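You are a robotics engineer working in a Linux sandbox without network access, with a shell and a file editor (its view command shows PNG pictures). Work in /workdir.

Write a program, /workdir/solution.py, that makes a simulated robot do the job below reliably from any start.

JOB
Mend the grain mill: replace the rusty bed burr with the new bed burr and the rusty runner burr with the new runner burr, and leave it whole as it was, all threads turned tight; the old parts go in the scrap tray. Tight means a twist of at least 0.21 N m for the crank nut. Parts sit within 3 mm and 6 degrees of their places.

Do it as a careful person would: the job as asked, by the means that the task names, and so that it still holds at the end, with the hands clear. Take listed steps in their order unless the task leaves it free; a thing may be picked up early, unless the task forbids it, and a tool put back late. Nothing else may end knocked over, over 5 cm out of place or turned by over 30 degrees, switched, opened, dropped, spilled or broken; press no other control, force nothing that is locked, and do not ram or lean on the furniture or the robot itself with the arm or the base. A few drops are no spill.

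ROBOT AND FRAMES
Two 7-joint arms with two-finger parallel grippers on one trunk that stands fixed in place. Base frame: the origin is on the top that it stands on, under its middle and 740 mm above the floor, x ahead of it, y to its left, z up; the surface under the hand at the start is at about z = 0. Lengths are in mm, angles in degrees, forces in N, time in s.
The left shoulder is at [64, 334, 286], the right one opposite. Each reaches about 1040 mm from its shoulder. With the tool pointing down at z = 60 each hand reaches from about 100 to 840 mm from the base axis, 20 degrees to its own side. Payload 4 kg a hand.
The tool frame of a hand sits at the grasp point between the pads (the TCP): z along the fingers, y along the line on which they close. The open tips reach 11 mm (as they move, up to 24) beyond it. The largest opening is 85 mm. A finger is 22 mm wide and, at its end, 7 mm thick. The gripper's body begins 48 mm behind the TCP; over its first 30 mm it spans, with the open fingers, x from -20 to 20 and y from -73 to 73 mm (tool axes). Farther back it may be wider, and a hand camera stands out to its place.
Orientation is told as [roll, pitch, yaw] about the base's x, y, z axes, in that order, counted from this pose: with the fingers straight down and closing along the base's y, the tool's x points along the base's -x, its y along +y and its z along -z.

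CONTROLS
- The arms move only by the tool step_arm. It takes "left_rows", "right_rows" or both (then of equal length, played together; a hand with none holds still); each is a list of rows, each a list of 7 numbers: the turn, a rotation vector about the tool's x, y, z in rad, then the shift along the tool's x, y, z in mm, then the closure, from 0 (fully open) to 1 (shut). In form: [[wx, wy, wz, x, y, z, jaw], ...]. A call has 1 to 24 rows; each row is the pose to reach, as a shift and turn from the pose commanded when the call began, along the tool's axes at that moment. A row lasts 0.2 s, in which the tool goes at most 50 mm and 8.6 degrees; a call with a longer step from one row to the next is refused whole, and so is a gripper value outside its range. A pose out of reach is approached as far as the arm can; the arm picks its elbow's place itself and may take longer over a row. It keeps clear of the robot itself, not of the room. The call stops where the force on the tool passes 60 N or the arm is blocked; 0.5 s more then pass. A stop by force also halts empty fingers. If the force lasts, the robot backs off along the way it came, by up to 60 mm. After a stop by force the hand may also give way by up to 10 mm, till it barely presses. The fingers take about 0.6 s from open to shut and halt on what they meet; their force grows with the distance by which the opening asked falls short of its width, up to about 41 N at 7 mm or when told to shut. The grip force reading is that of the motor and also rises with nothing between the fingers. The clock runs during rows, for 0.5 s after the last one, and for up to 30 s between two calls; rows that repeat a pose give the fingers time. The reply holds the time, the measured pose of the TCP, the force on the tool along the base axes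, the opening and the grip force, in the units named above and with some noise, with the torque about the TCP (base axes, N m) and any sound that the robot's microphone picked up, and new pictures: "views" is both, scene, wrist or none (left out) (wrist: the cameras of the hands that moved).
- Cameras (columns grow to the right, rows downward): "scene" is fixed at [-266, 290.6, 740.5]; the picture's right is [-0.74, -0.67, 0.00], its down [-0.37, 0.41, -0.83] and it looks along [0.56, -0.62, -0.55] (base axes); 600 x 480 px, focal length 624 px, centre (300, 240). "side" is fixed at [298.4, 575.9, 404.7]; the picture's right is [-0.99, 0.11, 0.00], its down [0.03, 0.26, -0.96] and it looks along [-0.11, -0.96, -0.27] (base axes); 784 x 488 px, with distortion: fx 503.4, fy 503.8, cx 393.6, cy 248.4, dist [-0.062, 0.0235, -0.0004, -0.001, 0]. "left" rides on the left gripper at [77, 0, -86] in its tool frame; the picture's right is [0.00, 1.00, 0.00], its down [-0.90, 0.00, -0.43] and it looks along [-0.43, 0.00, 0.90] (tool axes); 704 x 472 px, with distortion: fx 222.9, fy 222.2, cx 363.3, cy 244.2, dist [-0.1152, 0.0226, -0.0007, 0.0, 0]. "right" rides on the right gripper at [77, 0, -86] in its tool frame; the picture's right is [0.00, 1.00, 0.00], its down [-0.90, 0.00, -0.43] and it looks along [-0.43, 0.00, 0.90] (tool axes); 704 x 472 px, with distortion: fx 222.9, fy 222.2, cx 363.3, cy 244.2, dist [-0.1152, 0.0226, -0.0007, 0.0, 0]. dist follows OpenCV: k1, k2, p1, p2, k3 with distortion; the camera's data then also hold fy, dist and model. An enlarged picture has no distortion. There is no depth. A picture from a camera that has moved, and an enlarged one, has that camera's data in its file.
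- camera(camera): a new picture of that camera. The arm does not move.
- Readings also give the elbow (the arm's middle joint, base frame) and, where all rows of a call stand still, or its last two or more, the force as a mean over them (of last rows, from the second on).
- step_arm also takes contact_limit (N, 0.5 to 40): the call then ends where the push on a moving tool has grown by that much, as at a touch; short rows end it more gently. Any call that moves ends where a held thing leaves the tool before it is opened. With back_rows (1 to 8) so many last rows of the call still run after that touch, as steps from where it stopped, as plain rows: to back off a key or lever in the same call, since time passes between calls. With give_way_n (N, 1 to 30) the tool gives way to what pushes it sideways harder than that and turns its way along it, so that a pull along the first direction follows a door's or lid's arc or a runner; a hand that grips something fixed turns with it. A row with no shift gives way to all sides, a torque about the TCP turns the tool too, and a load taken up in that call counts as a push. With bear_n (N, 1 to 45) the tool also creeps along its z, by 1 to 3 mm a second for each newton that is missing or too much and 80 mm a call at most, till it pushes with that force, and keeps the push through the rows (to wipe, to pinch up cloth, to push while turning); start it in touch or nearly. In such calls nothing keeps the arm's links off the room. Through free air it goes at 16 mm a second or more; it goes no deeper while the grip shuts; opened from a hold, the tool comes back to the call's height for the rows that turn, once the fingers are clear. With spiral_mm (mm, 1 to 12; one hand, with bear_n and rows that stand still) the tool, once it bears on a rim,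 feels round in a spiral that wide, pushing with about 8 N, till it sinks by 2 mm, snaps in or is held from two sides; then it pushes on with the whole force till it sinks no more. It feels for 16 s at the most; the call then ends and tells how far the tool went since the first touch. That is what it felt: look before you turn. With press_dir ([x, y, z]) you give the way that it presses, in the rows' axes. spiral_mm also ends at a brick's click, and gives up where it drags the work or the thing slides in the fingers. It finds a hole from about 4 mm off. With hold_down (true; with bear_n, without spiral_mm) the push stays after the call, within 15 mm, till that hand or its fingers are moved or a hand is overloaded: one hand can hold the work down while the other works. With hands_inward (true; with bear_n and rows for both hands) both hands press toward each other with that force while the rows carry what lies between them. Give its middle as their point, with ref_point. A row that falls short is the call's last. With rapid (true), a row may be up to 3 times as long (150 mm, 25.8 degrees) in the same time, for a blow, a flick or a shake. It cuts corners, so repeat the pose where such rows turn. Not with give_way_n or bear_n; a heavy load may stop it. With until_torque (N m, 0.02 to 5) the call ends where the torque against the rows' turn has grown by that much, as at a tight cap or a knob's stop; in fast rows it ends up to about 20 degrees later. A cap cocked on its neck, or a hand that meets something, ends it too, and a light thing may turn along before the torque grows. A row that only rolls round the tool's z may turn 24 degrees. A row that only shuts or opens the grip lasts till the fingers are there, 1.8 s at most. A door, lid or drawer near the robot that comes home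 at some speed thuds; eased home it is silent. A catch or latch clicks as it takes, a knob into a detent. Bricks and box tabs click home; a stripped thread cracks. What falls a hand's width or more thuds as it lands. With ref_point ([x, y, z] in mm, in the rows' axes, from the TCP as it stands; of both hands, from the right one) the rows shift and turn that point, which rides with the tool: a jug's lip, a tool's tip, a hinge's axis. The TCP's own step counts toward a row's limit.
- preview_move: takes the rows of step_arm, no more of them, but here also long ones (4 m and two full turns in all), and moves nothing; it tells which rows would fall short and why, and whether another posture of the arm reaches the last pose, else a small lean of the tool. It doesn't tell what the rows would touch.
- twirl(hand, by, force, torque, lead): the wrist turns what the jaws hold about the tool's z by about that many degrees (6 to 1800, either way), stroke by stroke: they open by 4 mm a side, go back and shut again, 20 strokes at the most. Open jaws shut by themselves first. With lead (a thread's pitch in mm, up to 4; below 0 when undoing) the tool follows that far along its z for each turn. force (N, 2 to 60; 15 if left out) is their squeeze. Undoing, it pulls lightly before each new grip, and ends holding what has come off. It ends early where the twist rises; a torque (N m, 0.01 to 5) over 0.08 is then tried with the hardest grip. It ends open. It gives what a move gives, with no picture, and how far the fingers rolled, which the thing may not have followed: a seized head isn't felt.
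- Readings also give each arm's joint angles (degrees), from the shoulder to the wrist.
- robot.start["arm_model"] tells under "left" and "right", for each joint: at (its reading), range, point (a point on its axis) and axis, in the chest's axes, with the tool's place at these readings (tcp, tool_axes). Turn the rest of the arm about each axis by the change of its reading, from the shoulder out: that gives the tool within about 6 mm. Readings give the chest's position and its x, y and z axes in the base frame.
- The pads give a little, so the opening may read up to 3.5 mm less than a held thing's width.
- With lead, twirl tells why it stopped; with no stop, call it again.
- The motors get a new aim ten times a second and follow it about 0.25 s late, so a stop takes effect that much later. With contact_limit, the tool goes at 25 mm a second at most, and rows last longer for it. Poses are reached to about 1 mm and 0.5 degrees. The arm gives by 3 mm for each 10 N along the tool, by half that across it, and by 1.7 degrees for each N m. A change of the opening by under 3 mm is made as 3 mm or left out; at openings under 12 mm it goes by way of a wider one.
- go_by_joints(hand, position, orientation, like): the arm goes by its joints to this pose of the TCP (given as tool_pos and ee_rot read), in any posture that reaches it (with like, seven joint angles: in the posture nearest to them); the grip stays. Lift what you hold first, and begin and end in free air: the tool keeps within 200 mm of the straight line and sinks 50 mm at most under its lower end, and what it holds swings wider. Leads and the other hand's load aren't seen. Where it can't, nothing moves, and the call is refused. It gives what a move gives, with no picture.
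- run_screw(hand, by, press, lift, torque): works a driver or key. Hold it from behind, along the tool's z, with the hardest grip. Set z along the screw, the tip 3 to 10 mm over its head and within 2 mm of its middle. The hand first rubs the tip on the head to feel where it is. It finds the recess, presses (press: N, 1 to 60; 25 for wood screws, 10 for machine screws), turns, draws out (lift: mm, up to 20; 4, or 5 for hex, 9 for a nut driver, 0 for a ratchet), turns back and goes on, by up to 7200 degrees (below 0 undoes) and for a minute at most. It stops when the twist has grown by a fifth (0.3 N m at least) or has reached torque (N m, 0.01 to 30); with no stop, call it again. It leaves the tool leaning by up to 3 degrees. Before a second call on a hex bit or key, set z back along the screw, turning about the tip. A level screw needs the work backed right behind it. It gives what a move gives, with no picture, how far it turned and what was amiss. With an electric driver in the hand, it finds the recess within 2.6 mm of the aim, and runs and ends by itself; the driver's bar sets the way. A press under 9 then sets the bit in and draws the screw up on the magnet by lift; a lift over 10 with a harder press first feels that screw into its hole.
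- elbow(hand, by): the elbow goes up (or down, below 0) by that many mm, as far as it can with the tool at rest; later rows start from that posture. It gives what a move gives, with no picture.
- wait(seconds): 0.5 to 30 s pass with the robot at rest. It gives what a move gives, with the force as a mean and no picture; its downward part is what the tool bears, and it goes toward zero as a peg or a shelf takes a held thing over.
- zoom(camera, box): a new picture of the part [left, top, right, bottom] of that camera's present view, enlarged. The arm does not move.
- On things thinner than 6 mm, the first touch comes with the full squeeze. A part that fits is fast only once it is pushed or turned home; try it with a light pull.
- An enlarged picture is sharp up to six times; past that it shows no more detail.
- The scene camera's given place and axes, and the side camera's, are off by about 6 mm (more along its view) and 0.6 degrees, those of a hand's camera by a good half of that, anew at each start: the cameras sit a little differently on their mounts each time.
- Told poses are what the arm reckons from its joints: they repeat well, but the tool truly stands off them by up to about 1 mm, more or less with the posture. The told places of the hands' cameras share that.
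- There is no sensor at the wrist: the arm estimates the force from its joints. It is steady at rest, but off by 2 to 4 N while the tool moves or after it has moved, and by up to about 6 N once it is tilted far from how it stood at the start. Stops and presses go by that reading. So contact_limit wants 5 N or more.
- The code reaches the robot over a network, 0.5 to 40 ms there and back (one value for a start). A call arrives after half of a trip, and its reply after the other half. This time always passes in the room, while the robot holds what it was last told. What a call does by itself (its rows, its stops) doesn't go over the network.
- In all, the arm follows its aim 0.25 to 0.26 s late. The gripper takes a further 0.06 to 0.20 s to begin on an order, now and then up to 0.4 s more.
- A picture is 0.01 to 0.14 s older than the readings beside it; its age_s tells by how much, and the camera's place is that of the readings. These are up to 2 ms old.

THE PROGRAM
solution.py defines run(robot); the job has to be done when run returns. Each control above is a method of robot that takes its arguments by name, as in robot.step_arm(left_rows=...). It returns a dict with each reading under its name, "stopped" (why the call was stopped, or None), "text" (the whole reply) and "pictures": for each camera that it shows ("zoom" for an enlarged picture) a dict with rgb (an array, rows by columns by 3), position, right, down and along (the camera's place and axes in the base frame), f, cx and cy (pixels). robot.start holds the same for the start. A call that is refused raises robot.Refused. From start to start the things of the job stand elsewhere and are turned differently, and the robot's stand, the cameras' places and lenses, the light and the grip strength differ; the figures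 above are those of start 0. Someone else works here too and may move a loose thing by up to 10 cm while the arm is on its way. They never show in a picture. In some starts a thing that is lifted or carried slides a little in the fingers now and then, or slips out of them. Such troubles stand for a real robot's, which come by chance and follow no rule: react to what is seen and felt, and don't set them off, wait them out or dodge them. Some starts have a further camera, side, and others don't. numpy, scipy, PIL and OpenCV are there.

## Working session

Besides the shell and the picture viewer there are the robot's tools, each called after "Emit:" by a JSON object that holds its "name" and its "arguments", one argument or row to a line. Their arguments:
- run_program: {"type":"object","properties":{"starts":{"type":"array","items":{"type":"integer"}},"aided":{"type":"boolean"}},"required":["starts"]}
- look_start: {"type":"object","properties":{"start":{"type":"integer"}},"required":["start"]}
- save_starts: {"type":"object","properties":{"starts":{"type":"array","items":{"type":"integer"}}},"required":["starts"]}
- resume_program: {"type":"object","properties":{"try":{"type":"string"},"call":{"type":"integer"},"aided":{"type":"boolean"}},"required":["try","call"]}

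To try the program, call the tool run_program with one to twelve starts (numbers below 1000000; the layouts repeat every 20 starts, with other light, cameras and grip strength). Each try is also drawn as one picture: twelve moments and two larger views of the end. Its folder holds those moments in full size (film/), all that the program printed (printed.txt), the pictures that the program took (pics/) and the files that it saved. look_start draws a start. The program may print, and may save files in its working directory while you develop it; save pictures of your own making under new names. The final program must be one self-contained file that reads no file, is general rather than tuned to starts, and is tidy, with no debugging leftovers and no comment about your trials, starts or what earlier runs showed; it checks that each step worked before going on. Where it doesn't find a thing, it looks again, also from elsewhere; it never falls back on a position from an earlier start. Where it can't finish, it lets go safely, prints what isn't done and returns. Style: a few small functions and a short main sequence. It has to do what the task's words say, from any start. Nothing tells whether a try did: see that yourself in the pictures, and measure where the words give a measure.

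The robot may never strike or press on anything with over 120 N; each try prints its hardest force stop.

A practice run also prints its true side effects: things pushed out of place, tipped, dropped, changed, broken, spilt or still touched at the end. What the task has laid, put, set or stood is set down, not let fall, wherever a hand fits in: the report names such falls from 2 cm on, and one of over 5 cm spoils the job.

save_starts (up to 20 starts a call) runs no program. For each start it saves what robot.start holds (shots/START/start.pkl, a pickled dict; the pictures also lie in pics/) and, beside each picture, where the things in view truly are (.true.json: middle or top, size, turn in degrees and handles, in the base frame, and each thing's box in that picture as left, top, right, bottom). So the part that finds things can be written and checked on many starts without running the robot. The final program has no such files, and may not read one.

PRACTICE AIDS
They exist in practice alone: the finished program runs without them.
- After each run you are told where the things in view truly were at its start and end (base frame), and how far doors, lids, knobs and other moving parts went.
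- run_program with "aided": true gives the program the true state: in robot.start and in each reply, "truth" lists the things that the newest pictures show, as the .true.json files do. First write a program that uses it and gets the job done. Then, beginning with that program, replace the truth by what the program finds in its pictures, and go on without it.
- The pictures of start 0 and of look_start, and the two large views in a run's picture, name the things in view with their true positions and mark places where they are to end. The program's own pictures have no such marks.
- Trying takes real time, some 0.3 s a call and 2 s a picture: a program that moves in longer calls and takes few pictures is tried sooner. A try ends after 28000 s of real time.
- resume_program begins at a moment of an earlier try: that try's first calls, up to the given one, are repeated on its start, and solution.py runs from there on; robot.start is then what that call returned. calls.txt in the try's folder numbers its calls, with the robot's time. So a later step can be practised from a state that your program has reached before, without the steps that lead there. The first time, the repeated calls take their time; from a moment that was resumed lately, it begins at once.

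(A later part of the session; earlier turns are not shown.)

Emit:
{"name": "run_program", "arguments": {
  "starts": [0,1,2,3,4,5,6,8,9,14,16,19],
  "aided": true
}}

```text
start 0: the program ran to its end; ended at 42 s after 40 calls; force stops 0; side effects: mill nut is still touched; picture: runs/007_start0/film.png
truly, at the start (base frame, mm): new bed burr middle [305.0, -182.0, 6.0], turned -132.0 degrees; new runner burr middle [311.0, -84.0, 34.0], turned -96.0 degrees; mill hopper middle [190.0, -180.0, 120.0], turned -90.0 degrees; mill crank middle [190.0, -221.0, 182.0], turned -90.0 degrees; crank nut middle [190.0, -180.0, 181.0], turned -90.0 degrees; rusty runner burr middle [190.0, -180.0, 138.0], turned -90.0 degrees; scrap tray top [230.0, -470.0, 4.0], turned -90.0 degrees; mill leaflet middle [475.0, -85.0, 133.0], turned -85.0 degrees; scrap tray middle [230.0, -470.0, 11.0], turned -90.0 degrees
truly, at the end (base frame, mm): new bed burr middle [305.0, -182.0, 6.0], turned -132.0 degrees; new runner burr middle [311.0, -84.0, 34.0], turned -96.0 degrees; mill hopper middle [190.0, -180.0, 120.0], turned -90.0 degrees; mill crank middle [190.0, -221.0, 182.0], turned -90.0 degrees; crank nut middle [190.0, -180.0, 182.0], turned -90.0 degrees; rusty runner burr middle [190.0, -180.0, 138.0], turned -90.0 degrees; scrap tray top [230.0, -470.0, 4.0], turned -90.0 degrees; mill leaflet middle [475.0, -85.0, 133.0], turned -85.0 degrees; scrap tray middle [230.0, -470.0, 11.0], turned -90.0 degrees; votive candle middle [320.0, 100.0, 20.0], turned 101.0 degrees
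[0.15, 0.08, 0.17] w 28.3 gf 39.8 q [71, 34, -6, 78, 4, 67, -39] 
l tighten [226] t 33.8 p [190.3, -179.9, 201.8] r [-0.3, 0.5, 136.1] F [2.4, 1.0, -0.5] T [0.24, -0.01, 0.22] w 27.9 gf 38.4 q [71, 34, -7, 78, 5, 66, -35] 
   | left joints allow a turn about the tool's z of: [250.0, -170.0]
l tighten [236] t 34.7 p [190.5, -180.1, 201.8] r [-0.2, 0.1, 131.6] F [1.8, 3.1, -0.5] T [0.07, 0.07, 0.64] w 28.3 gf 39.2 q [70, 34, -8, 78, 5, 67, -31] 
   | left joints allow a turn about the tool's z of: [240.0, -180.0]
l tighten [246] t 35.6 p [190.6, -180.3, 201.8] r [-0.3, 0.3, 126.5] F [2.9, 1.3, -0.4] T [-0.08, -0.03, 0.56] w 28.9 gf 41.0 q [70, 34, -9, 78, 6, 67, -27] 
   | left joints allow a turn about the tool's z of: [240.0, -180.0]
l tighten [257] t 36.5 p [190.2, -179.7, 201.8] r [-0.3, 0.2, 120.9] F [2.5, 2.7, 0.0] T [0.11, -0.1, 0.3] w 28.9 gf 40.7 q [69, 34, -11, 78, 7, 67, -22] 
   | left joints allow a turn about the tool's z of: [230.0, -190.0]
l tighten [267] t 37.5 p [190.2, -180.0, 201.8] r [-0.5, 0.3, 116.0] F [3.2, 1.8, -0.5] T [0.09, 0.1, 0.37] w 28.9 gf 40.6 q [68, 34, -12, 78, 8, 67, -18] 
   | left joints allow a turn about the tool's z of: [230.0, -190.0]
l tighten [276] t 38.4 p [190.4, -180.3, 201.8] r [-0.2, 0.1, 110.6] F [3.5, 1.1, -1.0] T [0.05, -0.02, 0.14] w 28.3 gf 39.8 q [67, 35, -13, 78, 8, 67, -13] 
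   | left joints allow a turn about the tool's z of: [220.0, -200.0]
l tighten [287] t 39.3 p [190.5, -180.3, 201.9] r [-0.4, 0.3, 106.0] F [3.6, -0.3, -1.0] T [-0.05, 0.06, 0.31] w 27.9 gf 38.8 q [67, 35, -14, 78, 9, 67, -9] 
   | left joints allow a turn about the tool's z of: [220.0, -200.0]
l tighten [298] t 40.2 p [190.4, -179.9, 201.9] r [-0.3, -0.2, 101.4] F [2.3, 1.4, -0.5] T [0.16, -0.04, 0.66] w 28.3 gf 38.5 q [66, 35, -16, 77, 10, 68, -5] 
   | left joints allow a turn about the tool's z of: [210.0, -210.0]
l tighten [307] t 41.1 p [190.5, -180.4, 201.9] r [-0.1, 0.1, 96.3] F [4.1, -0.3, -1.2] T [0.13, 0.0, 0.52] w 28.9 gf 40.7 q [65, 35, -17, 78, 11, 67, 0] 
   | left joints allow a turn about the tool's z of: [210.0, -210.0]
l tighten [317] t 42.0 p [190.3, -179.9, 201.8] r [-0.3, 0.0, 90.8] F [3.3, 1.2, -0.8] T [0.13, -0.01, 0.33] w 28.9 gf 40.6 q [64, 35, -18, 78, 12, 67, 4] 
   | left joints allow a turn about the tool's z of: [200.0, -220.0]
ZOOM nut left [190.6, -256.3, 287.5] None [190.3, -179.9, 201.8] [-0.3, 0.0, 90.8]
     mill crank [190.0, -221.0, 182.0] -90.0 0
     crank nut [190.0, -180.0, 182.0] -90.0 0

start 1: the program ran to its end; ended at 48 s after 29 calls; force stops 0; side effects: none; picture: runs/007_start1/film.png
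truly, at the start (base frame, mm): new bed burr middle [157.0, 74.0, 6.0], turned 161.0 degrees; new runner burr middle [339.0, 32.0, 34.0], turned 152.0 degrees; mill hopper middle [290.0, -130.0, 120.0], turned -90.0 degrees; mill crank middle [290.0, -171.0, 182.0], turned -90.0 degrees; crank nut middle [290.0, -130.0, 181.0], turned -90.0 degrees; rusty runner burr middle [290.0, -130.0, 138.0], turned -90.0 degrees; scrap tray top [330.0, -420.0, 4.0], turned -90.0 degrees; mill leaflet middle [593.0, -85.0, 133.0], turned -95.0 degrees; votive candle middle [420.0, 150.0, 20.0], turned 101.0 degrees
truly, at the end (base frame, mm): new bed burr middle [157.0, 74.0, 6.0], turned 161.0 degrees; new runner burr middle [339.0, 32.0, 34.0], turned 152.0 degrees; mill hopper middle [290.0, -130.0, 120.0], turned -90.0 degrees; mill crank middle [290.0, -171.0, 182.0], turned -90.0 degrees; crank nut middle [290.0, -130.0, 182.0], turned -90.0 degrees; rusty runner burr middle [290.0, -130.0, 138.0], turned -90.0 degrees; scrap tray top [330.0, -420.0, 4.0], turned -90.0 degrees; mill leaflet middle [593.0, -85.0, 133.0], turned -95.0 degrees; scrap tray middle [330.0, -420.0, 11.0], turned -90.0 degrees; votive candle middle [420.0, 150.0, 20.0], turned 101.0 degrees
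 0.3, 116.7] F [-0.4, -0.7, 0.0] T [0.06, -0.04, 0.13] w 28.8 gf 23.5 q [56, 33, -10, 81, 6, 65, -5] 
l loosen [135] t 28.5 p [289.7, -129.5, 201.2] r [0.1, 0.3, 120.4] F [-1.0, -0.1, -0.3] T [-0.05, -0.16, -0.21] w 28.8 gf 23.4 q [57, 33, -9, 81, 5, 65, -8] 
l loosen [144] t 29.5 p [289.7, -129.5, 201.2] r [0.1, 0.3, 124.5] F [-0.6, 0.4, -0.5] T [-0.08, -0.15, -0.02] w 28.8 gf 23.2 q [57, 33, -8, 81, 5, 65, -12] 
l loosen [155] t 30.4 p [289.7, -129.5, 201.2] r [0.1, 0.3, 128.3] F [-1.8, 0.1, -0.3] T [0.02, -0.23, 0.0] w 28.8 gf 22.9 q [58, 32, -8, 81, 4, 65, -15] 
l loosen [165] t 31.3 p [289.7, -129.6, 201.2] r [0.2, 0.2, 132.5] F [-1.5, 0.5, 0.5] T [-0.14, -0.13, 0.14] w 28.4 gf 21.3 q [59, 32, -7, 81, 4, 65, -19] 
l loosen [179] t 32.3 p [289.5, -129.5, 201.3] r [0.2, 0.2, 135.9] F [-0.1, 0.6, 0.1] T [0.14, -0.14, -0.09] w 28.1 gf 20.6 q [59, 32, -6, 81, 3, 65, -22] 
l loosen [196] t 33.7 p [289.2, -130.0, 201.8] r [0.6, -0.2, -163.6] F [-1.9, -2.2, -0.7] T [-0.14, -0.18, 0.01] w 28.1 gf 20.4 q [86, 36, 40, 83, -24, 69, -59] 
ZOOM nut left [362.7, -108.4, 287.3] None [289.2, -130.0, 201.8] [0.6, -0.2, -163.6]
     mill crank [290.0, -171.0, 182.0] -90.0 0
     crank nut [290.0, -130.0, 182.0] -90.0 0
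l tighten [212] t 34.8 p [290.0, -129.7, 201.6] r [0.4, -0.1, -169.7] F [-0.2, -0.2, 0.8] T [-0.07, 0.11, 0.06] w 28.4 gf 22.4 q [85, 35, 38, 82, -23, 68, -54] stopped in row 3 (left hand): the torque grew by the amount asked; the commanded pose is now the measured one
ZOOM nut left [365.5, -116.6, 287.3] None [290.0, -129.7, 201.6] [0.4, -0.1, -169.7]
     mill crank [290.0, -171.0, 182.0] -90.0 0
     crank nut [290.0, -130.0, 182.0] -90.0 0
l loosen [229] t 36.2 p [290.2, -129.0, 203.1] r [0.2, -0.3, -100.2] F [-4.6, 4.6, 0.9] T [-0.03, -0.33, -0.3] w 28.4 gf 22.7 q [102, 57, 87, 83, -57, 91, -98] 
ZOOM nut left [303.2, -54.0, 288.2] None [290.2, -129.0, 203.1] [0.2, -0.3, -100.2]
     mill crank [290.0, -171.0, 182.0] -90.0 0
     crank nut [290.0, -130.0, 182.0] -90.0 0
l twirl [326] t 47.5 p [290.3, -129.1, 202.9] r [0.1, -0.3, -107.0] F [-1.2, 0.3, 0.2] T [-0.08, -0.22, -0.04] w 43.2 gf 0.1 q [102, 55, 85, 83, -55, 89, -93] the twist at the wrist rose to the torque asked for
   | fingers rolled: 2.0 | strokes: 2 | stopped: the twist at the wrist rose to the torque asked for
ZOOM nut left [312.3, -56.0, 288.2] None [290.3, -129.1, 202.9] [0.1, -0.3, -107.0]
     mill crank [290.0, -171.0, 182.0] -90.0 0
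     crank nut [290.0, -130.0, 182.0] -90.0 0

start 2: the program ran to its end; ended at 22 s after 12 calls; force stops 0; side effects: none; picture: runs/007_start2/film.png
truly, at the start (base frame, mm): new bed burr middle [104.0, -111.0, 6.0], turned -122.0 degrees; new runner burr middle [355.0, -53.0, 34.0], turned -69.0 degrees; mill hopper middle [240.0, -180.0, 120.0], turned -90.0 degrees; mill crank middle [240.0, -221.0, 182.0], turned -90.0 degrees; crank nut middle [240.0, -180.0, 181.0], turned -90.0 degrees; rusty runner burr middle [240.0, -180.0, 138.0], turned -90.0 degrees; scrap tray top [280.0, -470.0, 4.0], turned -90.0 degrees; scrap tray middle [280.0, -470.0, 11.0], turned -90.0 degrees; votive candle middle [370.0, 100.0, 20.0], turned 101.0 degrees
truly, at the end (base frame, mm): new bed burr middle [104.0, -111.0, 6.0], turned -122.0 degrees; new runner burr middle [355.0, -53.0, 34.0], turned -69.0 degrees; mill hopper middle [240.0, -180.0, 120.0], turned -90.0 degrees; mill crank middle [240.0, -221.0, 182.0], turned -90.0 degrees; crank nut middle [240.0, -180.0, 181.0], turned -90.0 degrees; rusty runner burr middle [240.0, -180.0, 138.0], turned -90.0 degrees; scrap tray top [280.0, -470.0, 4.0], turned -90.0 degrees; mill leaflet middle [542.0, -248.0, 133.0], turned -90.0 degrees; scrap tray middle [280.0, -470.0, 11.0], turned -90.0 degrees; votive candle middle [370.0, 100.0, 20.0], turned 101.0 degrees
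r park [16] t 3.8 p [248.7, -600.3, 450.2] r [-0.1, 0.2, 125.2] F [-0.6, 0.8, -1.8] T [-0.1, 0.02, 0.01] w 85.2 gf 0.0 q [-27, 2, 29, 78, -1, 99, 2] 
l survey [30] t 7.8 p [258.1, 132.9, 419.7] r [-0.3, 0.1, 135.1] F [1.1, 0.1, -0.2] T [0.02, 0.03, 0.0] w 85.2 gf 0.1 q [49, -4, 4, 90, 0, 94, 0] 
l view [39] t 10.1 p [238.5, -181.2, 330.8] r [0.3, 0.1, 109.5] F [-0.4, 1.0, 0.1] T [-0.15, -0.08, 0.04] w 85.2 gf 0.0 q [68, 32, -4, 57, 2, 89, -1] 
ZOOM cal left [265.1, -253.6, 416.9] None [238.5, -181.2, 330.8] [0.3, 0.1, 109.5]
l view [49] t 12.1 p [240.3, -179.8, 250.7] r [0.0, 35.2, 109.3] F [2.5, -2.2, 2.2] T [0.38, 0.45, -0.25] w 85.2 gf 0.1 q [66, 15, -5, 111, 4, 18, -3] 
ZOOM cal left [245.3, -192.7, 364.8] None [240.3, -179.8, 250.7] [0.0, 35.2, 109.3]
l view [63] t 15.5 p [240.1, -179.6, 240.4] r [0.4, 0.2, 19.2] F [0.1, -0.6, 0.0] T [0.14, 0.04, -0.04] w 85.2 gf 0.2 q [53, 38, -32, 69, 19, 77, 76] 
ZOOM cal left [168.5, -206.0, 326.4] None [240.1, -179.6, 240.4] [0.4, 0.2, 19.2]
l view [77] t 18.7 p [222.9, -133.0, 239.3] r [0.0, 0.3, 109.4] F [0.9, -2.8, 0.1] T [0.45, 0.15, 0.04] w 85.2 gf 0.1 q [62, 28, -12, 82, 6, 69, -5] 
ZOOM cal left [248.8, -205.6, 325.7] None [222.9, -133.0, 239.3] [0.0, 0.3, 109.4]
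l view [92] t 21.9 p [240.5, -180.1, 239.1] r [-0.1, 0.1, -160.3] F [-2.1, -0.1, 1.0] T [0.05, -0.26, -0.13] w 85.2 gf 0.0 q [75, 34, 8, 71, -4, 74, -86] 
ZOOM cal left [313.5, -154.9, 325.4] None [240.5, -180.1, 239.1] [-0.1, 0.1, -160.3]

start 3: the program ran to its end; ended at 24 s after 13 calls; force stops 0; side effects: none; picture: runs/007_start3/film.png
truly, at the start (base frame, mm): new bed burr middle [152.0, 208.0, 6.0], turned -58.0 degrees; new runner burr middle [320.0, 261.0, 34.0], turned 21.0 degrees; mill hopper middle [340.0, 70.0, 120.0], turned -90.0 degrees; mill crank middle [340.0, 29.0, 182.0], turned -90.0 degrees; crank nut middle [340.0, 70.0, 181.0], turned -90.0 degrees; rusty runner burr middle [340.0, 70.0, 138.0], turned -90.0 degrees; scrap tray top [380.0, -220.0, 4.0], turned -90.0 degrees; mill leaflet middle [579.0, -13.0, 133.0], turned -86.0 degrees; scrap tray middle [380.0, -220.0, 11.0], turned -90.0 degrees
truly, at the end (base frame, mm): new bed burr middle [152.0, 208.0, 6.0], turned -58.0 degrees; new runner burr middle [320.0, 261.0, 34.0], turned 21.0 degrees; mill hopper middle [340.0, 70.0, 120.0], turned -90.0 degrees; mill crank middle [340.0, 29.0, 182.0], turned -90.0 degrees; crank nut middle [340.0, 70.0, 181.0], turned -90.0 degrees; rusty runner burr middle [340.0, 70.0, 138.0], turned -90.0 degrees; scrap tray top [380.0, -220.0, 4.0], turned -90.0 degrees; mill leaflet middle [579.0, -13.0, 133.0], turned -86.0 degrees; scrap tray middle [380.0, -220.0, 11.0], turned -90.0 degrees; votive candle middle [470.0, 350.0, 20.0], turned 101.0 degrees
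r park [36] t 7.1 p [249.0, -600.3, 451.0] r [0.1, -0.1, 125.1] F [1.0, 0.0, -0.7] T [-0.08, 0.19, 0.03] w 85.2 gf 0.1 q [-20, 2, 36, 78, -1, 100, 2] 
l survey [55] t 11.0 p [258.0, 132.2, 419.7] r [-0.3, -0.1, 134.8] F [0.3, 0.0, -2.5] T [0.05, -0.02, -0.08] w 85.2 gf 0.0 q [37, -4, -6, 90, 0, 94, 0] 
l view [62] t 12.4 p [340.2, 69.6, 329.8] r [0.4, 0.0, 137.0] F [-1.0, 0.0, -0.7] T [-0.04, -0.07, -0.02] w 85.2 gf 0.1 q [37, 10, -6, 90, 0, 78, 0] 
ZOOM cal left [396.0, 18.0, 415.7] None [340.2, 69.6, 329.8] [0.4, 0.0, 137.0]
l view [74] t 14.3 p [339.5, 70.1, 250.0] r [-0.1, 35.0, 137.4] F [-0.6, 0.1, -1.5] T [-0.21, 0.08, -0.01] w 85.2 gf 0.0 q [35, -4, -6, 134, -2, 15, 2] 
ZOOM cal left [348.8, 61.0, 364.6] None [339.5, 70.1, 250.0] [-0.1, 35.0, 137.4]
l view [94] t 18.0 p [340.7, 70.1, 240.3] r [0.0, -0.1, 47.1] F [-0.5, -0.3, 0.2] T [0.06, -0.05, 0.02] w 85.2 gf 0.1 q [50, 14, 9, 103, -2, 62, 92] 
ZOOM cal left [287.5, 13.6, 326.1] None [340.7, 70.1, 240.3] [0.0, -0.1, 47.1]
l view [112] t 21.2 p [303.1, 104.5, 240.0] r [0.1, -0.2, 137.1] F [1.3, -0.4, -0.8] T [0.12, 0.1, -0.08] w 85.2 gf 0.1 q [62, 7, 22, 111, -3, 61, 4] 
ZOOM cal left [358.7, 52.2, 325.4] None [303.1, 104.5, 240.0] [0.1, -0.2, 137.1]
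l view [129] t 24.3 p [340.1, 69.6, 240.4] r [0.3, 0.1, -132.8] F [-0.3, -1.0, -1.4] T [0.23, -0.06, -0.06] w 85.2 gf 0.0 q [71, 15, 36, 104, -9, 63, -78] 
ZOOM cal left [391.1, 125.9, 326.2] None [340.1, 69.6, 240.4] [0.3, 0.1, -132.8]

start 4: the program ran to its end; ended at 22 s after 12 calls; force stops 0; side effects: none; picture: runs/007_start4/film.png
truly, at the start (base frame, mm): new bed burr middle [9.0, -130.0, 6.0], turned 57.0 degrees; new runner burr middle [237.0, 37.0, 34.0], turned 92.0 degrees; mill hopper middle [190.0, -130.0, 120.0], turned -90.0 degrees; mill crank middle [190.0, -171.0, 182.0], turned -90.0 degrees; crank nut middle [190.0, -130.0, 181.0], turned -90.0 degrees; rusty runner burr middle [190.0, -130.0, 138.0], turned -90.0 degrees; scrap tray top [230.0, -420.0, 4.0], turned -90.0 degrees; mill leaflet middle [469.0, -257.0, 133.0], turned -88.0 degrees; votive candle middle [320.0, 150.0, 20.0], turned 101.0 degrees; scrap tray middle [230.0, -420.0, 11.0], turned -90.0 degrees
truly, at the end (base frame, mm): new bed burr middle [9.0, -130.0, 6.0], turned 57.0 degrees; new runner burr middle [237.0, 37.0, 34.0], turned 92.0 degrees; mill hopper middle [190.0, -130.0, 120.0], turned -90.0 degrees; mill crank middle [190.0, -171.0, 182.0], turned -90.0 degrees; crank nut middle [190.0, -130.0, 181.0], turned -90.0 degrees; rusty runner burr middle [190.0, -130.0, 138.0], turned -90.0 degrees; scrap tray top [230.0, -420.0, 4.0], turned -90.0 degrees; mill leaflet middle [469.0, -257.0, 133.0], turned -88.0 degrees; scrap tray middle [230.0, -420.0, 11.0], turned -90.0 degrees; votive candle middle [320.0, 150.0, 20.0], turned 101.0 degrees
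r park [18] t 3.8 p [249.8, -600.8, 449.9] r [-0.1, -0.2, 125.2] F [1.0, 3.1, 0.6] T [-0.53, 0.09, 0.09] w 85.1 gf 0.0 q [-54, 3, 0, 77, 0, 100, 0] 
l survey [37] t 7.7 p [257.6, 131.8, 419.7] r [0.2, -0.1, 135.1] F [2.5, 1.4, 0.9] T [-0.33, 0.21, -0.07] w 85.1 gf 0.0 q [56, -4, 10, 90, 0, 94, -1] 
l view [48] t 9.8 p [189.9, -130.0, 329.3] r [0.0, -0.1, 105.7] F [1.1, 0.4, -0.3] T [-0.15, 0.06, -0.1] w 85.1 gf 0.1 q [74, 23, 0, 72, 0, 84, 0] 
ZOOM cal left [210.7, -203.4, 414.7] None [189.9, -130.0, 329.3] [0.0, -0.1, 105.7]
l view [61] t 11.8 p [191.0, -129.9, 250.7] r [0.1, 35.1, 105.9] F [1.3, 1.5, 0.5] T [0.0, 0.13, -0.17] w 85.1 gf 0.1 q [72, 7, -1, 121, 0, 15, 0] 
ZOOM cal left [194.6, -142.1, 365.3] None [191.0, -129.9, 250.7] [0.1, 35.1, 105.9]
l view [80] t 15.3 p [189.5, -130.4, 239.3] r [0.1, -0.2, 15.7] F [-0.5, 3.2, -0.4] T [-0.5, -0.21, -0.05] w 85.1 gf 0.1 q [56, 29, -28, 84, 14, 70, 77] 
ZOOM cal left [115.5, -150.5, 324.6] None [189.5, -130.4, 239.3] [0.1, -0.2, 15.7]
l view [98] t 18.4 p [176.3, -81.5, 240.8] r [0.1, 0.0, 106.0] F [2.0, 0.3, 1.3] T [0.08, 0.17, -0.12] w 85.1 gf 0.0 q [68, 20, -7, 94, 2, 65, -2] 
ZOOM cal left [197.8, -154.4, 326.6] None [176.3, -81.5, 240.8] [0.1, 0.0, 106.0]
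l view [116] t 21.6 p [190.6, -130.3, 239.9] r [0.1, 0.0, -164.2] F [1.3, 1.7, 0.7] T [-0.24, 0.12, 0.06] w 85.1 gf 0.1 q [81, 26, 10, 85, -5, 68, -85] 
ZOOM cal left [264.6, -108.5, 325.5] None [190.6, -130.3, 239.9] [0.1, 0.0, -164.2]

start 5: the program ran to its end; ended at 22 s after 12 calls; force stops 0; side effects: none; picture: runs/007_start5/film.png
truly, at the start (base frame, mm): new bed burr middle [214.0, -25.0, 6.0], turned -20.0 degrees; new runner burr middle [33.0, -121.0, 34.0], turned 72.0 degrees; mill hopper middle [190.0, -180.0, 120.0], turned -90.0 degrees; mill crank middle [190.0, -221.0, 182.0], turned -90.0 degrees; crank nut middle [190.0, -180.0, 181.0], turned -90.0 degrees; rusty runner burr middle [190.0, -180.0, 138.0], turned -90.0 degrees; scrap tray top [230.0, -470.0, 4.0], turned -90.0 degrees; mill leaflet middle [479.0, -185.0, 133.0], turned -92.0 degrees; votive candle middle [320.0, 100.0, 20.0], turned 101.0 degrees
truly, at the end (base frame, mm): new bed burr middle [214.0, -25.0, 6.0], turned -20.0 degrees; new runner burr middle [33.0, -121.0, 34.0], turned 72.0 degrees; mill hopper middle [190.0, -180.0, 120.0], turned -90.0 degrees; mill crank middle [190.0, -221.0, 182.0], turned -90.0 degrees; crank nut middle [190.0, -180.0, 181.0], turned -90.0 degrees; rusty runner burr middle [190.0, -180.0, 138.0], turned -90.0 degrees; scrap tray top [230.0, -470.0, 4.0], turned -90.0 degrees; mill leaflet middle [479.0, -185.0, 133.0], turned -92.0 degrees; scrap tray middle [230.0, -470.0, 11.0], turned -90.0 degrees; votive candle middle [320.0, 100.0, 20.0], turned 101.0 degrees
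r park [16] t 3.8 p [248.8, -600.1, 449.5] r [-0.2, 0.1, 125.1] F [0.5, -1.6, -0.6] T [0.39, 0.16, -0.03] w 85.2 gf 0.0 q [-35, 2, 21, 78, -1, 99, 1] 
l survey [32] t 7.7 p [258.4, 132.5, 419.5] r [0.0, 0.1, 134.9] F [-1.2, -1.4, 0.2] T [0.08, -0.13, -0.01] w 85.2 gf 0.1 q [55, -5, 9, 90, 0, 94, 0] 
l view [42] t 10.0 p [189.5, -180.7, 329.8] r [0.1, -0.2, 104.6] F [0.0, 0.1, -1.8] T [-0.24, 0.05, 0.13] w 85.2 gf 0.0 q [74, 30, -1, 61, 0, 88, 0] 
ZOOM cal left [209.1, -254.5, 415.4] None [189.5, -180.7, 329.8] [0.1, -0.2, 104.6]
l view [51] t 12.1 p [189.9, -179.8, 250.3] r [-0.2, 35.0, 103.9] F [-1.6, -0.4, 0.8] T [0.4, -0.36, 0.12] w 85.2 gf 0.1 q [74, 13, -1, 113, 0, 17, 0] 
ZOOM cal left [193.1, -192.1, 364.7] None [189.9, -179.8, 250.3] [-0.2, 35.0, 103.9]
l view [63] t 15.6 p [190.9, -180.1, 240.1] r [-0.1, 0.2, 14.4] F [-1.0, 0.0, -0.3] T [-0.12, -0.11, 0.0] w 85.2 gf 0.2 q [59, 35, -28, 73, 16, 74, 77] 
ZOOM cal left [116.8, -198.5, 326.2] None [190.9, -180.1, 240.1] [-0.1, 0.2, 14.4]
l view [75] t 18.8 p [177.6, -131.8, 239.8] r [0.1, -0.2, 104.2] F [-0.2, 0.4, 0.0] T [0.11, 0.03, -0.03] w 85.2 gf 0.0 q [69, 26, -9, 85, 4, 68, -3] 
ZOOM cal left [196.6, -205.5, 325.4] None [177.6, -131.8, 239.8] [0.1, -0.2, 104.2]
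l view [89] t 22.0 p [189.8, -180.0, 240.1] r [0.1, 0.1, -165.5] F [1.6, -1.0, -1.3] T [0.16, 0.43, 0.12] w 85.2 gf 0.0 q [83, 32, 12, 75, -7, 73, -84] 
ZOOM cal left [264.1, -159.6, 326.3] None [189.8, -180.0, 240.1] [0.1, 0.1, -165.5]

start 6: the program ran to its end; ended at 22 s after 12 calls; force stops 0; side effects: none; picture: runs/007_start6/film.png
truly, at the start (base frame, mm): new bed burr middle [43.0, -205.0, 6.0], turned -35.0 degrees; new runner burr middle [234.0, -192.0, 34.0], turned -39.0 degrees; mill hopper middle [140.0, -80.0, 120.0], turned -90.0 degrees; mill crank middle [140.0, -121.0, 182.0], turned -90.0 degrees; crank nut middle [140.0, -80.0, 181.0], turned -90.0 degrees; rusty runner burr middle [140.0, -80.0, 138.0], turned -90.0 degrees; scrap tray top [180.0, -370.0, 4.0], turned -90.0 degrees; mill leaflet middle [426.0, -17.0, 133.0], turned -88.0 degrees
truly, at the end (base frame, mm): new bed burr middle [43.0, -205.0, 6.0], turned -35.0 degrees; new runner burr middle [234.0, -192.0, 34.0], turned -39.0 degrees; mill hopper middle [140.0, -80.0, 120.0], turned -90.0 degrees; mill crank middle [140.0, -121.0, 182.0], turned -90.0 degrees; crank nut middle [140.0, -80.0, 181.0], turned -90.0 degrees; rusty runner burr middle [140.0, -80.0, 138.0], turned -90.0 degrees; scrap tray top [180.0, -370.0, 4.0], turned -90.0 degrees; mill leaflet middle [426.0, -17.0, 133.0], turned -88.0 degrees; scrap tray middle [180.0, -370.0, 11.0], turned -90.0 degrees; votive candle middle [270.0, 200.0, 20.0], turned 101.0 degrees
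r park [16] t 3.8 p [249.1, -599.8, 450.1] r [-0.2, 0.1, 125.2] F [1.2, 1.5, -0.7] T [-0.1, 0.19, -0.12] w 85.2 gf 0.1 q [1, 2, 61, 79, -2, 99, 4] 
l survey [34] t 7.7 p [258.2, 132.0, 420.1] r [-0.2, 0.0, 135.1] F [0.5, -0.9, -1.3] T [0.16, -0.03, -0.07] w 85.2 gf 0.1 q [50, -4, 5, 90, 0, 94, 0] 
l view [46] t 9.8 p [139.2, -80.2, 329.8] r [0.1, 0.1, 100.8] F [-0.6, -0.4, -0.3] T [-0.07, -0.11, 0.07] w 85.2 gf 0.1 q [72, 15, -8, 84, 2, 80, -1] 
ZOOM cal left [154.4, -154.7, 415.7] None [139.2, -80.2, 329.8] [0.1, 0.1, 100.8]
l view [58] t 11.7 p [140.1, -79.6, 250.8] r [0.2, 35.1, 101.2] F [0.5, -1.6, 1.2] T [0.34, 0.01, 0.0] w 85.2 gf 0.1 q [68, 0, -9, 130, -1, 14, 1] 
ZOOM cal left [143.6, -91.9, 365.0] None [140.1, -79.6, 250.8] [0.2, 35.1, 101.2]
l view [81] t 15.4 p [140.0, -79.7, 240.1] r [-0.1, 0.0, 11.1] F [-0.8, -1.2, -0.5] T [0.15, -0.23, -0.1] w 85.2 gf 0.0 q [63, 20, -20, 96, 7, 64, 82] 
ZOOM cal left [65.0, -93.6, 325.8] None [140.0, -79.7, 240.1] [-0.1, 0.0, 11.1]
l view [98] t 18.6 p [130.3, -31.1, 240.4] r [-0.2, -0.2, 101.0] F [-0.4, -0.9, 0.8] T [0.16, -0.2, -0.02] w 85.2 gf 0.1 q [75, 12, -4, 105, 1, 62, -1] 
ZOOM cal left [145.2, -106.1, 326.0] None [130.3, -31.1, 240.4] [-0.2, -0.2, 101.0]
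l view [117] t 21.7 p [139.9, -81.1, 239.6] r [0.1, 0.0, -168.8] F [0.6, 1.3, -1.3] T [-0.18, 0.18, -0.06] w 85.2 gf 0.1 q [87, 18, 11, 97, -4, 64, -85] 
ZOOM cal left [215.9, -65.1, 325.2] None [139.9, -81.1, 239.6] [0.1, 0.0, -168.8]

start 8: the program ran to its end; ended at 25 s after 13 calls; force stops 0; side effects: none; picture: runs/007_start8/film.png
truly, at the start (base frame, mm): new bed burr middle [69.0, 142.0, 6.0], turned 174.0 degrees; new runner burr middle [262.0, 114.0, 34.0], turned 20.0 degrees; mill hopper middle [140.0, -30.0, 120.0], turned -90.0 degrees; mill crank middle [140.0, -71.0, 182.0], turned -90.0 degrees; crank nut middle [140.0, -30.0, 181.0], turned -90.0 degrees; rusty runner burr middle [140.0, -30.0, 138.0], turned -90.0 degrees; scrap tray top [180.0, -320.0, 4.0], turned -90.0 degrees; mill leaflet middle [425.0, -139.0, 133.0], turned -88.0 degrees
truly, at the end (base frame, mm): new bed burr middle [69.0, 142.0, 6.0], turned 174.0 degrees; new runner burr middle [262.0, 114.0, 34.0], turned 20.0 degrees; mill hopper middle [140.0, -30.0, 120.0], turned -90.0 degrees; mill crank middle [140.0, -71.0, 182.0], turned -90.0 degrees; crank nut middle [140.0, -30.0, 181.0], turned -90.0 degrees; rusty runner burr middle [140.0, -30.0, 138.0], turned -90.0 degrees; scrap tray top [180.0, -320.0, 4.0], turned -90.0 degrees; mill leaflet middle [425.0, -139.0, 133.0], turned -88.0 degrees; scrap tray middle [180.0, -320.0, 11.0], turned -90.0 degrees; votive candle middle [270.0, 250.0, 20.0], turned 101.0 degrees
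r park [26] t 7.1 p [249.7, -600.6, 450.0] r [0.0, -0.2, 125.0] F [0.1, 0.4, 1.7] T [0.01, 0.1, 0.04] w 85.3 gf 0.0 q [6, 3, 68, 78, -3, 100, 5] 
l survey [41] t 11.1 p [258.2, 131.6, 420.3] r [-0.2, 0.1, 135.1] F [1.4, -1.2, -0.7] T [0.34, 0.12, -0.02] w 85.3 gf 0.0 q [56, -4, 9, 90, 1, 94, -1] 
l view [51] t 13.0 p [138.4, -29.5, 329.9] r [0.5, 0.0, 102.4] F [0.8, 1.2, 0.2] T [-0.13, 0.07, 0.02] w 85.3 gf 0.0 q [75, 8, -2, 93, 0, 78, 0] 
ZOOM cal left [155.7, -105.3, 415.8] None [138.4, -29.5, 329.9] [0.5, 0.0, 102.4]
l view [63] t 14.9 p [140.6, -29.9, 250.4] r [-0.3, 35.0, 102.2] F [-0.2, -3.1, -3.1] T [-0.02, -0.13, 0.16] w 85.3 gf 0.0 q [73, -7, -3, 136, -2, 15, 2] 
ZOOM cal left [142.8, -44.1, 364.5] None [140.6, -29.9, 250.4] [-0.3, 35.0, 102.2]
l view [83] t 18.6 p [140.6, -30.0, 240.4] r [0.1, -0.3, 12.6] F [-0.1, 0.7, 0.1] T [-0.09, -0.1, 0.1] w 85.3 gf 0.1 q [96, 12, 22, 105, -5, 62, 96] 
ZOOM cal left [65.0, -48.1, 325.6] None [140.6, -30.0, 240.4] [0.1, -0.3, 12.6]
l view [102] t 21.8 p [129.3, 19.2, 239.8] r [0.2, 0.2, 102.7] F [0.5, -2.0, -0.6] T [0.31, -0.12, 0.1] w 85.3 gf 0.1 q [106, 5, 32, 114, -3, 60, 5] 
ZOOM cal left [146.2, -56.5, 326.0] None [129.3, 19.2, 239.8] [0.2, 0.2, 102.7]
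l view [119] t 24.9 p [139.9, -30.5, 239.8] r [0.0, -0.1, -167.4] F [-0.8, 1.6, -0.9] T [-0.33, -0.05, 0.03] w 85.3 gf 0.1 q [116, 15, 49, 106, -13, 63, -74] 
ZOOM cal left [214.7, -14.8, 325.4] None [139.9, -30.5, 239.8] [0.0, -0.1, -167.4]

start 9: the program ran to its end; ended at 21 s after 12 calls; force stops 0; side effects: none; picture: runs/007_start9/film.png
truly, at the start (base frame, mm): new bed burr middle [156.0, 249.0, 6.0], turned 57.0 degrees; new runner burr middle [292.0, 77.0, 34.0], turned 176.0 degrees; mill hopper middle [240.0, -80.0, 120.0], turned -90.0 degrees; mill crank middle [240.0, -121.0, 182.0], turned -90.0 degrees; crank nut middle [240.0, -80.0, 181.0], turned -90.0 degrees; rusty runner burr middle [240.0, -80.0, 138.0], turned -90.0 degrees; scrap tray top [280.0, -370.0, 4.0], turned -90.0 degrees; mill leaflet middle [462.0, -72.0, 133.0], turned -90.0 degrees; scrap tray middle [280.0, -370.0, 11.0], turned -90.0 degrees
truly, at the end (base frame, mm): new bed burr middle [156.0, 249.0, 6.0], turned 57.0 degrees; new runner burr middle [292.0, 77.0, 34.0], turned 176.0 degrees; mill hopper middle [240.0, -80.0, 120.0], turned -90.0 degrees; mill crank middle [240.0, -121.0, 182.0], turned -90.0 degrees; crank nut middle [240.0, -80.0, 181.0], turned -90.0 degrees; rusty runner burr middle [240.0, -80.0, 138.0], turned -90.0 degrees; scrap tray top [280.0, -370.0, 4.0], turned -90.0 degrees; mill leaflet middle [462.0, -72.0, 133.0], turned -90.0 degrees; scrap tray middle [280.0, -370.0, 11.0], turned -90.0 degrees; votive candle middle [370.0, 200.0, 20.0], turned 101.0 degrees
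r park [13] t 3.8 p [249.3, -600.0, 450.5] r [-0.1, -0.2, 125.2] F [0.7, -0.3, -0.5] T [0.04, -0.03, -0.08] w 85.1 gf 0.1 q [-4, 2, 54, 78, -2, 100, 4] 
l survey [26] t 7.7 p [257.6, 131.8, 419.5] r [0.0, 0.3, 135.2] F [0.7, 0.1, 1.2] T [0.0, 0.09, -0.04] w 85.1 gf 0.0 q [45, -4, 0, 90, 0, 94, 0] 
l view [34] t 9.4 p [238.5, -79.6, 329.5] r [0.0, -0.6, 113.5] F [0.0, 1.5, 0.1] T [-0.24, 0.0, -0.04] w 85.1 gf 0.1 q [61, 19, -7, 78, 2, 82, -2] 
ZOOM cal left [269.4, -151.8, 414.7] None [238.5, -79.6, 329.5] [0.0, -0.6, 113.5]
l view [46] t 11.4 p [240.7, -80.8, 250.4] r [0.3, 35.4, 114.0] F [-0.2, 0.6, 1.1] T [0.01, 0.13, 0.22] w 85.1 gf 0.0 q [57, 4, -9, 126, 1, 14, -1] 
ZOOM cal left [246.0, -93.0, 364.5] None [240.7, -80.8, 250.4] [0.3, 35.4, 114.0]
l view [63] t 15.0 p [240.2, -79.6, 239.4] r [-0.1, -0.3, 23.6] F [0.3, 0.0, 0.5] T [0.01, -0.07, -0.03] w 85.1 gf 0.0 q [45, 25, -30, 90, 13, 67, 77] 
ZOOM cal left [169.0, -111.2, 324.8] None [240.2, -79.6, 239.4] [-0.1, -0.3, 23.6]
l view [81] t 18.1 p [219.6, -34.1, 240.3] r [0.2, -0.2, 113.9] F [0.7, 1.0, 0.5] T [-0.09, 0.04, 0.1] w 85.1 gf 0.0 q [56, 16, -12, 100, 3, 63, -3] 
ZOOM cal left [250.7, -105.3, 325.7] None [219.6, -34.1, 240.3] [0.2, -0.2, 113.9]
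l view [100] t 21.3 p [239.8, -80.0, 240.3] r [0.0, 0.0, -156.6] F [-1.5, 1.3, 0.1] T [-0.18, -0.18, 0.04] w 85.1 gf 0.1 q [71, 22, 6, 91, -2, 66, -87] 
ZOOM cal left [310.0, -50.6, 326.1] None [239.8, -80.0, 240.3] [0.0, 0.0, -156.6]

start 14: the program ran to its end; ended at 25 s after 13 calls; force stops 0; side effects: none; picture: runs/007_start14/film.png
truly, at the start (base frame, mm): new bed burr middle [249.0, 198.0, 6.0], turned -146.0 degrees; new runner burr middle [369.0, 132.0, 34.0], turned 169.0 degrees; mill hopper middle [240.0, -30.0, 120.0], turned -90.0 degrees; mill crank middle [240.0, -71.0, 182.0], turned -90.0 degrees; crank nut middle [240.0, -30.0, 181.0], turned -90.0 degrees; rusty runner burr middle [240.0, -30.0, 138.0], turned -90.0 degrees; scrap tray top [280.0, -320.0, 4.0], turned -90.0 degrees; mill leaflet middle [500.0, -146.0, 133.0], turned -78.0 degrees
truly, at the end (base frame, mm): new bed burr middle [249.0, 198.0, 6.0], turned -146.0 degrees; new runner burr middle [369.0, 132.0, 34.0], turned 169.0 degrees; mill hopper middle [240.0, -30.0, 120.0], turned -90.0 degrees; mill crank middle [240.0, -71.0, 182.0], turned -90.0 degrees; crank nut middle [240.0, -30.0, 181.0], turned -90.0 degrees; rusty runner burr middle [240.0, -30.0, 138.0], turned -90.0 degrees; scrap tray top [280.0, -320.0, 4.0], turned -90.0 degrees; mill leaflet middle [500.0, -146.0, 133.0], turned -78.0 degrees; scrap tray middle [280.0, -320.0, 11.0], turned -90.0 degrees; votive candle middle [370.0, 250.0, 20.0], turned 101.0 degrees
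r park [36] t 7.1 p [249.9, -599.8, 450.0] r [0.0, -0.1, 125.1] F [-0.9, -0.5, 0.5] T [0.09, -0.16, -0.1] w 85.2 gf 0.1 q [-17, 2, 40, 78, -1, 99, 2] 
l survey [55] t 11.1 p [258.3, 132.4, 420.3] r [0.1, 0.0, 135.1] F [1.8, -1.7, -0.8] T [0.15, 0.05, 0.02] w 85.2 gf 0.1 q [42, -4, -1, 90, 0, 94, 0] 
l view [66] t 12.8 p [239.4, -30.4, 329.4] r [0.0, -0.1, 116.5] F [0.9, -0.8, 0.0] T [0.06, -0.01, 0.0] w 85.2 gf 0.1 q [56, 13, -9, 87, 2, 79, -2] 
ZOOM cal left [274.8, -99.5, 414.9] None [239.4, -30.4, 329.4] [0.0, -0.1, 116.5]
l view [79] t 14.7 p [240.3, -29.6, 250.8] r [-0.2, 35.1, 116.3] F [1.8, 0.1, 0.2] T [0.01, 0.05, -0.15] w 85.2 gf 0.0 q [52, -2, -9, 132, -2, 14, 2] 
ZOOM cal left [246.9, -42.1, 365.0] None [240.3, -29.6, 250.8] [-0.2, 35.1, 116.3]
l view [98] t 18.4 p [239.7, -30.1, 239.9] r [-0.1, 0.0, 26.8] F [0.8, 0.3, 0.4] T [-0.09, -0.09, -0.04] w 85.2 gf 0.1 q [58, 16, -6, 99, 1, 63, 87] 
ZOOM cal left [172.1, -65.3, 325.7] None [239.7, -30.1, 239.9] [-0.1, 0.0, 26.8]
l view [116] t 21.6 p [218.0, 14.7, 239.7] r [0.0, -0.1, 116.6] F [0.8, -1.2, -0.4] T [0.21, -0.06, 0.0] w 85.2 gf 0.0 q [70, 10, 8, 108, -1, 61, 2] 
ZOOM cal left [253.6, -54.5, 325.1] None [218.0, 14.7, 239.7] [0.0, -0.1, 116.6]
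l view [133] t 24.7 p [239.8, -30.2, 239.8] r [0.0, -0.2, -153.5] F [-1.0, -1.0, 0.2] T [0.05, -0.28, -0.05] w 85.2 gf 0.0 q [81, 17, 23, 100, -7, 64, -81] 
ZOOM cal left [310.0, 4.0, 325.3] None [239.8, -30.2, 239.8] [0.0, -0.2, -153.5]

start 16: the program ran to its end; ended at 24 s after 13 calls; force stops 0; side effects: none; picture: runs/007_start16/film.png
truly, at the start (base frame, mm): new bed burr middle [180.0, 225.0, 6.0], turned 142.0 degrees; new runner burr middle [441.0, 264.0, 34.0], turned 67.0 degrees; mill hopper middle [340.0, 70.0, 120.0], turned -90.0 degrees; mill crank middle [340.0, 29.0, 182.0], turned -90.0 degrees; crank nut middle [340.0, 70.0, 181.0], turned -90.0 degrees; rusty runner burr middle [340.0, 70.0, 138.0], turned -90.0 degrees; scrap tray top [380.0, -220.0, 4.0], turned -90.0 degrees; votive candle middle [470.0, 350.0, 20.0], turned 101.0 degrees; stoneware mug middle [470.0, 530.0, 46.0], turned 166.0 degrees; mill leaflet middle [610.0, 46.0, 133.0], turned -89.0 degrees
truly, at the end (base frame, mm): new bed burr middle [180.0, 225.0, 6.0], turned 142.0 degrees; new runner burr middle [441.0, 264.0, 34.0], turned 67.0 degrees; mill hopper middle [340.0, 70.0, 120.0], turned -90.0 degrees; mill crank middle [340.0, 29.0, 182.0], turned -90.0 degrees; crank nut middle [340.0, 70.0, 181.0], turned -90.0 degrees; rusty runner burr middle [340.0, 70.0, 138.0], turned -90.0 degrees; scrap tray top [380.0, -220.0, 4.0], turned -90.0 degrees; mill leaflet middle [610.0, 46.0, 133.0], turned -89.0 degrees; scrap tray middle [380.0, -220.0, 11.0], turned -90.0 degrees; votive candle middle [470.0, 350.0, 20.0], turned 101.0 degrees
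r park [29] t 7.1 p [249.1, -600.7, 450.8] r [0.1, 0.3, 124.9] F [2.8, -0.8, -0.7] T [0.39, 0.58, -0.08] w 85.1 gf 0.0 q [-20, 2, 37, 78, -1, 99, 2] 
l survey [43] t 11.1 p [258.1, 131.2, 420.2] r [0.1, -0.1, 135.1] F [0.4, -2.1, 0.3] T [0.41, 0.02, 0.09] w 85.1 gf 0.1 q [-45, -15, -66, 88, -14, 97, 23] 
l view [50] t 12.6 p [340.4, 70.2, 329.7] r [-0.2, 0.0, 136.9] F [0.6, -0.2, -0.6] T [0.12, 0.05, 0.0] w 85.1 gf 0.1 q [-86, -26, -98, 89, -25, 86, 31] 
ZOOM cal left [396.0, 16.9, 414.8] None [340.4, 70.2, 329.7] [-0.2, 0.0, 136.9]
l view [60] t 14.5 p [339.5, 70.1, 250.4] r [0.5, 35.2, 137.5] F [0.0, -2.6, -0.1] T [0.24, -0.06, 0.67] w 85.1 gf 0.1 q [-47, -20, -67, 133, -62, 34, 66] 
ZOOM cal left [349.3, 61.0, 364.8] None [339.5, 70.1, 250.4] [0.5, 35.2, 137.5]
l view [75] t 17.9 p [340.0, 69.7, 240.7] r [0.2, -0.2, 47.1] F [-1.1, -2.9, 0.8] T [0.35, -0.22, -0.03] w 85.1 gf 0.1 q [-94, -24, -116, 101, -23, 68, 117] 
ZOOM cal left [286.2, 12.2, 325.6] None [340.0, 69.7, 240.7] [0.2, -0.2, 47.1]
l view [90] t 21.0 p [303.8, 104.4, 239.4] r [-0.1, 0.3, 137.0] F [0.2, -1.7, 0.4] T [0.35, -0.06, 0.06] w 85.1 gf 0.1 q [-78, -34, -86, 110, -35, 75, 45] 
ZOOM cal left [359.2, 51.3, 325.0] None [303.8, 104.4, 239.4] [-0.1, 0.3, 137.0]
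l view [105] t 24.2 p [339.5, 70.1, 239.4] r [-0.2, 0.2, -132.8] F [0.3, -2.7, 0.1] T [0.34, 0.0, -0.06] w 85.1 gf 0.0 q [-88, -55, -73, 101, -52, 96, -30] 
ZOOM cal left [391.4, 126.8, 325.3] None [339.5, 70.1, 239.4] [-0.2, 0.2, -132.8]

start 19: the program ran to its end; ended at 25 s after 13 calls; force stops 0; side effects: none; picture: runs/007_start19/film.png
truly, at the start (base frame, mm): new bed burr middle [282.0, 278.0, 6.0], turned -164.0 degrees; new runner burr middle [215.0, 111.0, 34.0], turned 46.0 degrees; mill hopper middle [340.0, -30.0, 120.0], turned -90.0 degrees; mill crank middle [340.0, -71.0, 182.0], turned -90.0 degrees; crank nut middle [340.0, -30.0, 181.0], turned -90.0 degrees; rusty runner burr middle [340.0, -30.0, 138.0], turned -90.0 degrees; scrap tray top [380.0, -320.0, 4.0], turned -90.0 degrees; mill leaflet middle [605.0, -64.0, 133.0], turned -98.0 degrees; scrap tray middle [380.0, -320.0, 11.0], turned -90.0 degrees; votive candle middle [470.0, 250.0, 20.0], turned 101.0 degrees
truly, at the end (base frame, mm): new bed burr middle [282.0, 278.0, 6.0], turned -164.0 degrees; new runner burr middle [215.0, 111.0, 34.0], turned 46.0 degrees; mill hopper middle [340.0, -30.0, 120.0], turned -90.0 degrees; mill crank middle [340.0, -71.0, 182.0], turned -90.0 degrees; crank nut middle [340.0, -30.0, 181.0], turned -90.0 degrees; rusty runner burr middle [340.0, -30.0, 138.0], turned -90.0 degrees; scrap tray top [380.0, -320.0, 4.0], turned -90.0 degrees; mill leaflet middle [605.0, -64.0, 133.0], turned -98.0 degrees; scrap tray middle [380.0, -320.0, 11.0], turned -90.0 degrees; votive candle middle [470.0, 250.0, 20.0], turned 101.0 degrees
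r park [27] t 7.1 p [249.1, -600.4, 450.4] r [-0.1, -0.1, 124.9] F [-0.1, -0.3, 0.3] T [0.08, -0.05, 0.17] w 85.3 gf 0.1 q [-63, 3, -9, 77, 0, 100, 0] 
l survey [42] t 11.0 p [257.4, 131.8, 420.5] r [-0.2, 0.3, 134.9] F [-0.2, 0.7, 1.2] T [0.0, 0.16, 0.0] w 85.3 gf 0.1 q [21, -4, -20, 89, -1, 94, 2] 
l view [51] t 12.7 p [340.0, -30.1, 328.1] r [0.0, -0.5, 127.7] F [-1.4, 0.8, 1.4] T [-0.15, -0.16, -0.01] w 85.3 gf 0.1 q [34, 22, -26, 76, 9, 83, -8] 
ZOOM cal left [386.5, -91.5, 413.6] None [340.0, -30.1, 328.1] [0.0, -0.5, 127.7]
l view [63] t 14.7 p [340.0, -30.1, 250.6] r [0.2, 35.2, 128.4] F [-1.2, 1.0, 1.1] T [-0.05, 0.02, 0.09] w 85.3 gf 0.1 q [28, 6, -24, 124, 12, 15, -12] 
ZOOM cal left [347.6, -40.4, 365.0] None [340.0, -30.1, 250.6] [0.2, 35.2, 128.4]
l view [83] t 18.2 p [339.9, -30.4, 240.1] r [0.0, 0.0, 37.6] F [-0.6, 0.5, 1.5] T [-0.11, 0.0, 0.04] w 85.3 gf 0.1 q [19, 32, -52, 88, 26, 72, 66] 
ZOOM cal left [278.3, -77.4, 325.8] None [339.9, -30.4, 240.1] [0.0, 0.0, 37.6]
l view [104] t 21.3 p [309.5, 9.3, 239.9] r [0.1, 0.1, 127.9] F [0.1, 0.0, 1.4] T [-0.01, 0.1, 0.05] w 85.3 gf 0.2 q [29, 20, -30, 98, 11, 64, -10] 
ZOOM cal left [355.9, -51.2, 325.9] None [309.5, 9.3, 239.9] [0.1, 0.1, 127.9]
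l view [124] t 24.5 p [339.6, -29.5, 240.1] r [-0.1, 0.1, -142.2] F [-0.4, 0.2, 0.7] T [-0.1, 0.04, 0.13] w 85.3 gf 0.1 q [45, 23, -9, 89, 4, 67, -93] 
ZOOM cal left [399.3, 17.2, 326.2] None [339.6, -29.5, 240.1] [-0.1, 0.1, -142.2]
```

```bash
cd /workdir; ls -la --time-style=full-iso runs/007*/solution.py runs/007*/printed.txt | awk '{print $7,$9}' | cut -c1-8,19- | paste - -
```

```text
01:05:42 runs/007_start0/printed.txt	01:00:22 runs/007_start0/solution.py
01:05:02 runs/007_start1/printed.txt	00:59:33 runs/007_start1/solution.py
01:03:39 runs/007_start14/printed.txt	01:01:23 runs/007_start14/solution.py
01:01:20 runs/007_start16/printed.txt	00:59:31 runs/007_start16/solution.py
01:02:34 runs/007_start19/printed.txt	01:00:25 runs/007_start19/solution.py
01:01:09 runs/007_start2/printed.txt	00:59:33 runs/007_start2/solution.py
01:03:29 runs/007_start3/printed.txt	01:01:17 runs/007_start3/solution.py
01:03:15 runs/007_start4/printed.txt	01:01:16 runs/007_start4/solution.py
01:01:07 runs/007_start5/printed.txt	00:59:33 runs/007_start5/solution.py
01:03:09 runs/007_start6/printed.txt	01:01:08 runs/007_start6/solution.py
01:02:26 runs/007_start8/printed.txt	01:00:23 runs/007_start8/solution.py
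01:02:03 runs/007_start9/printed.txt	01:00:19 runs/007_start9/solution.py
```

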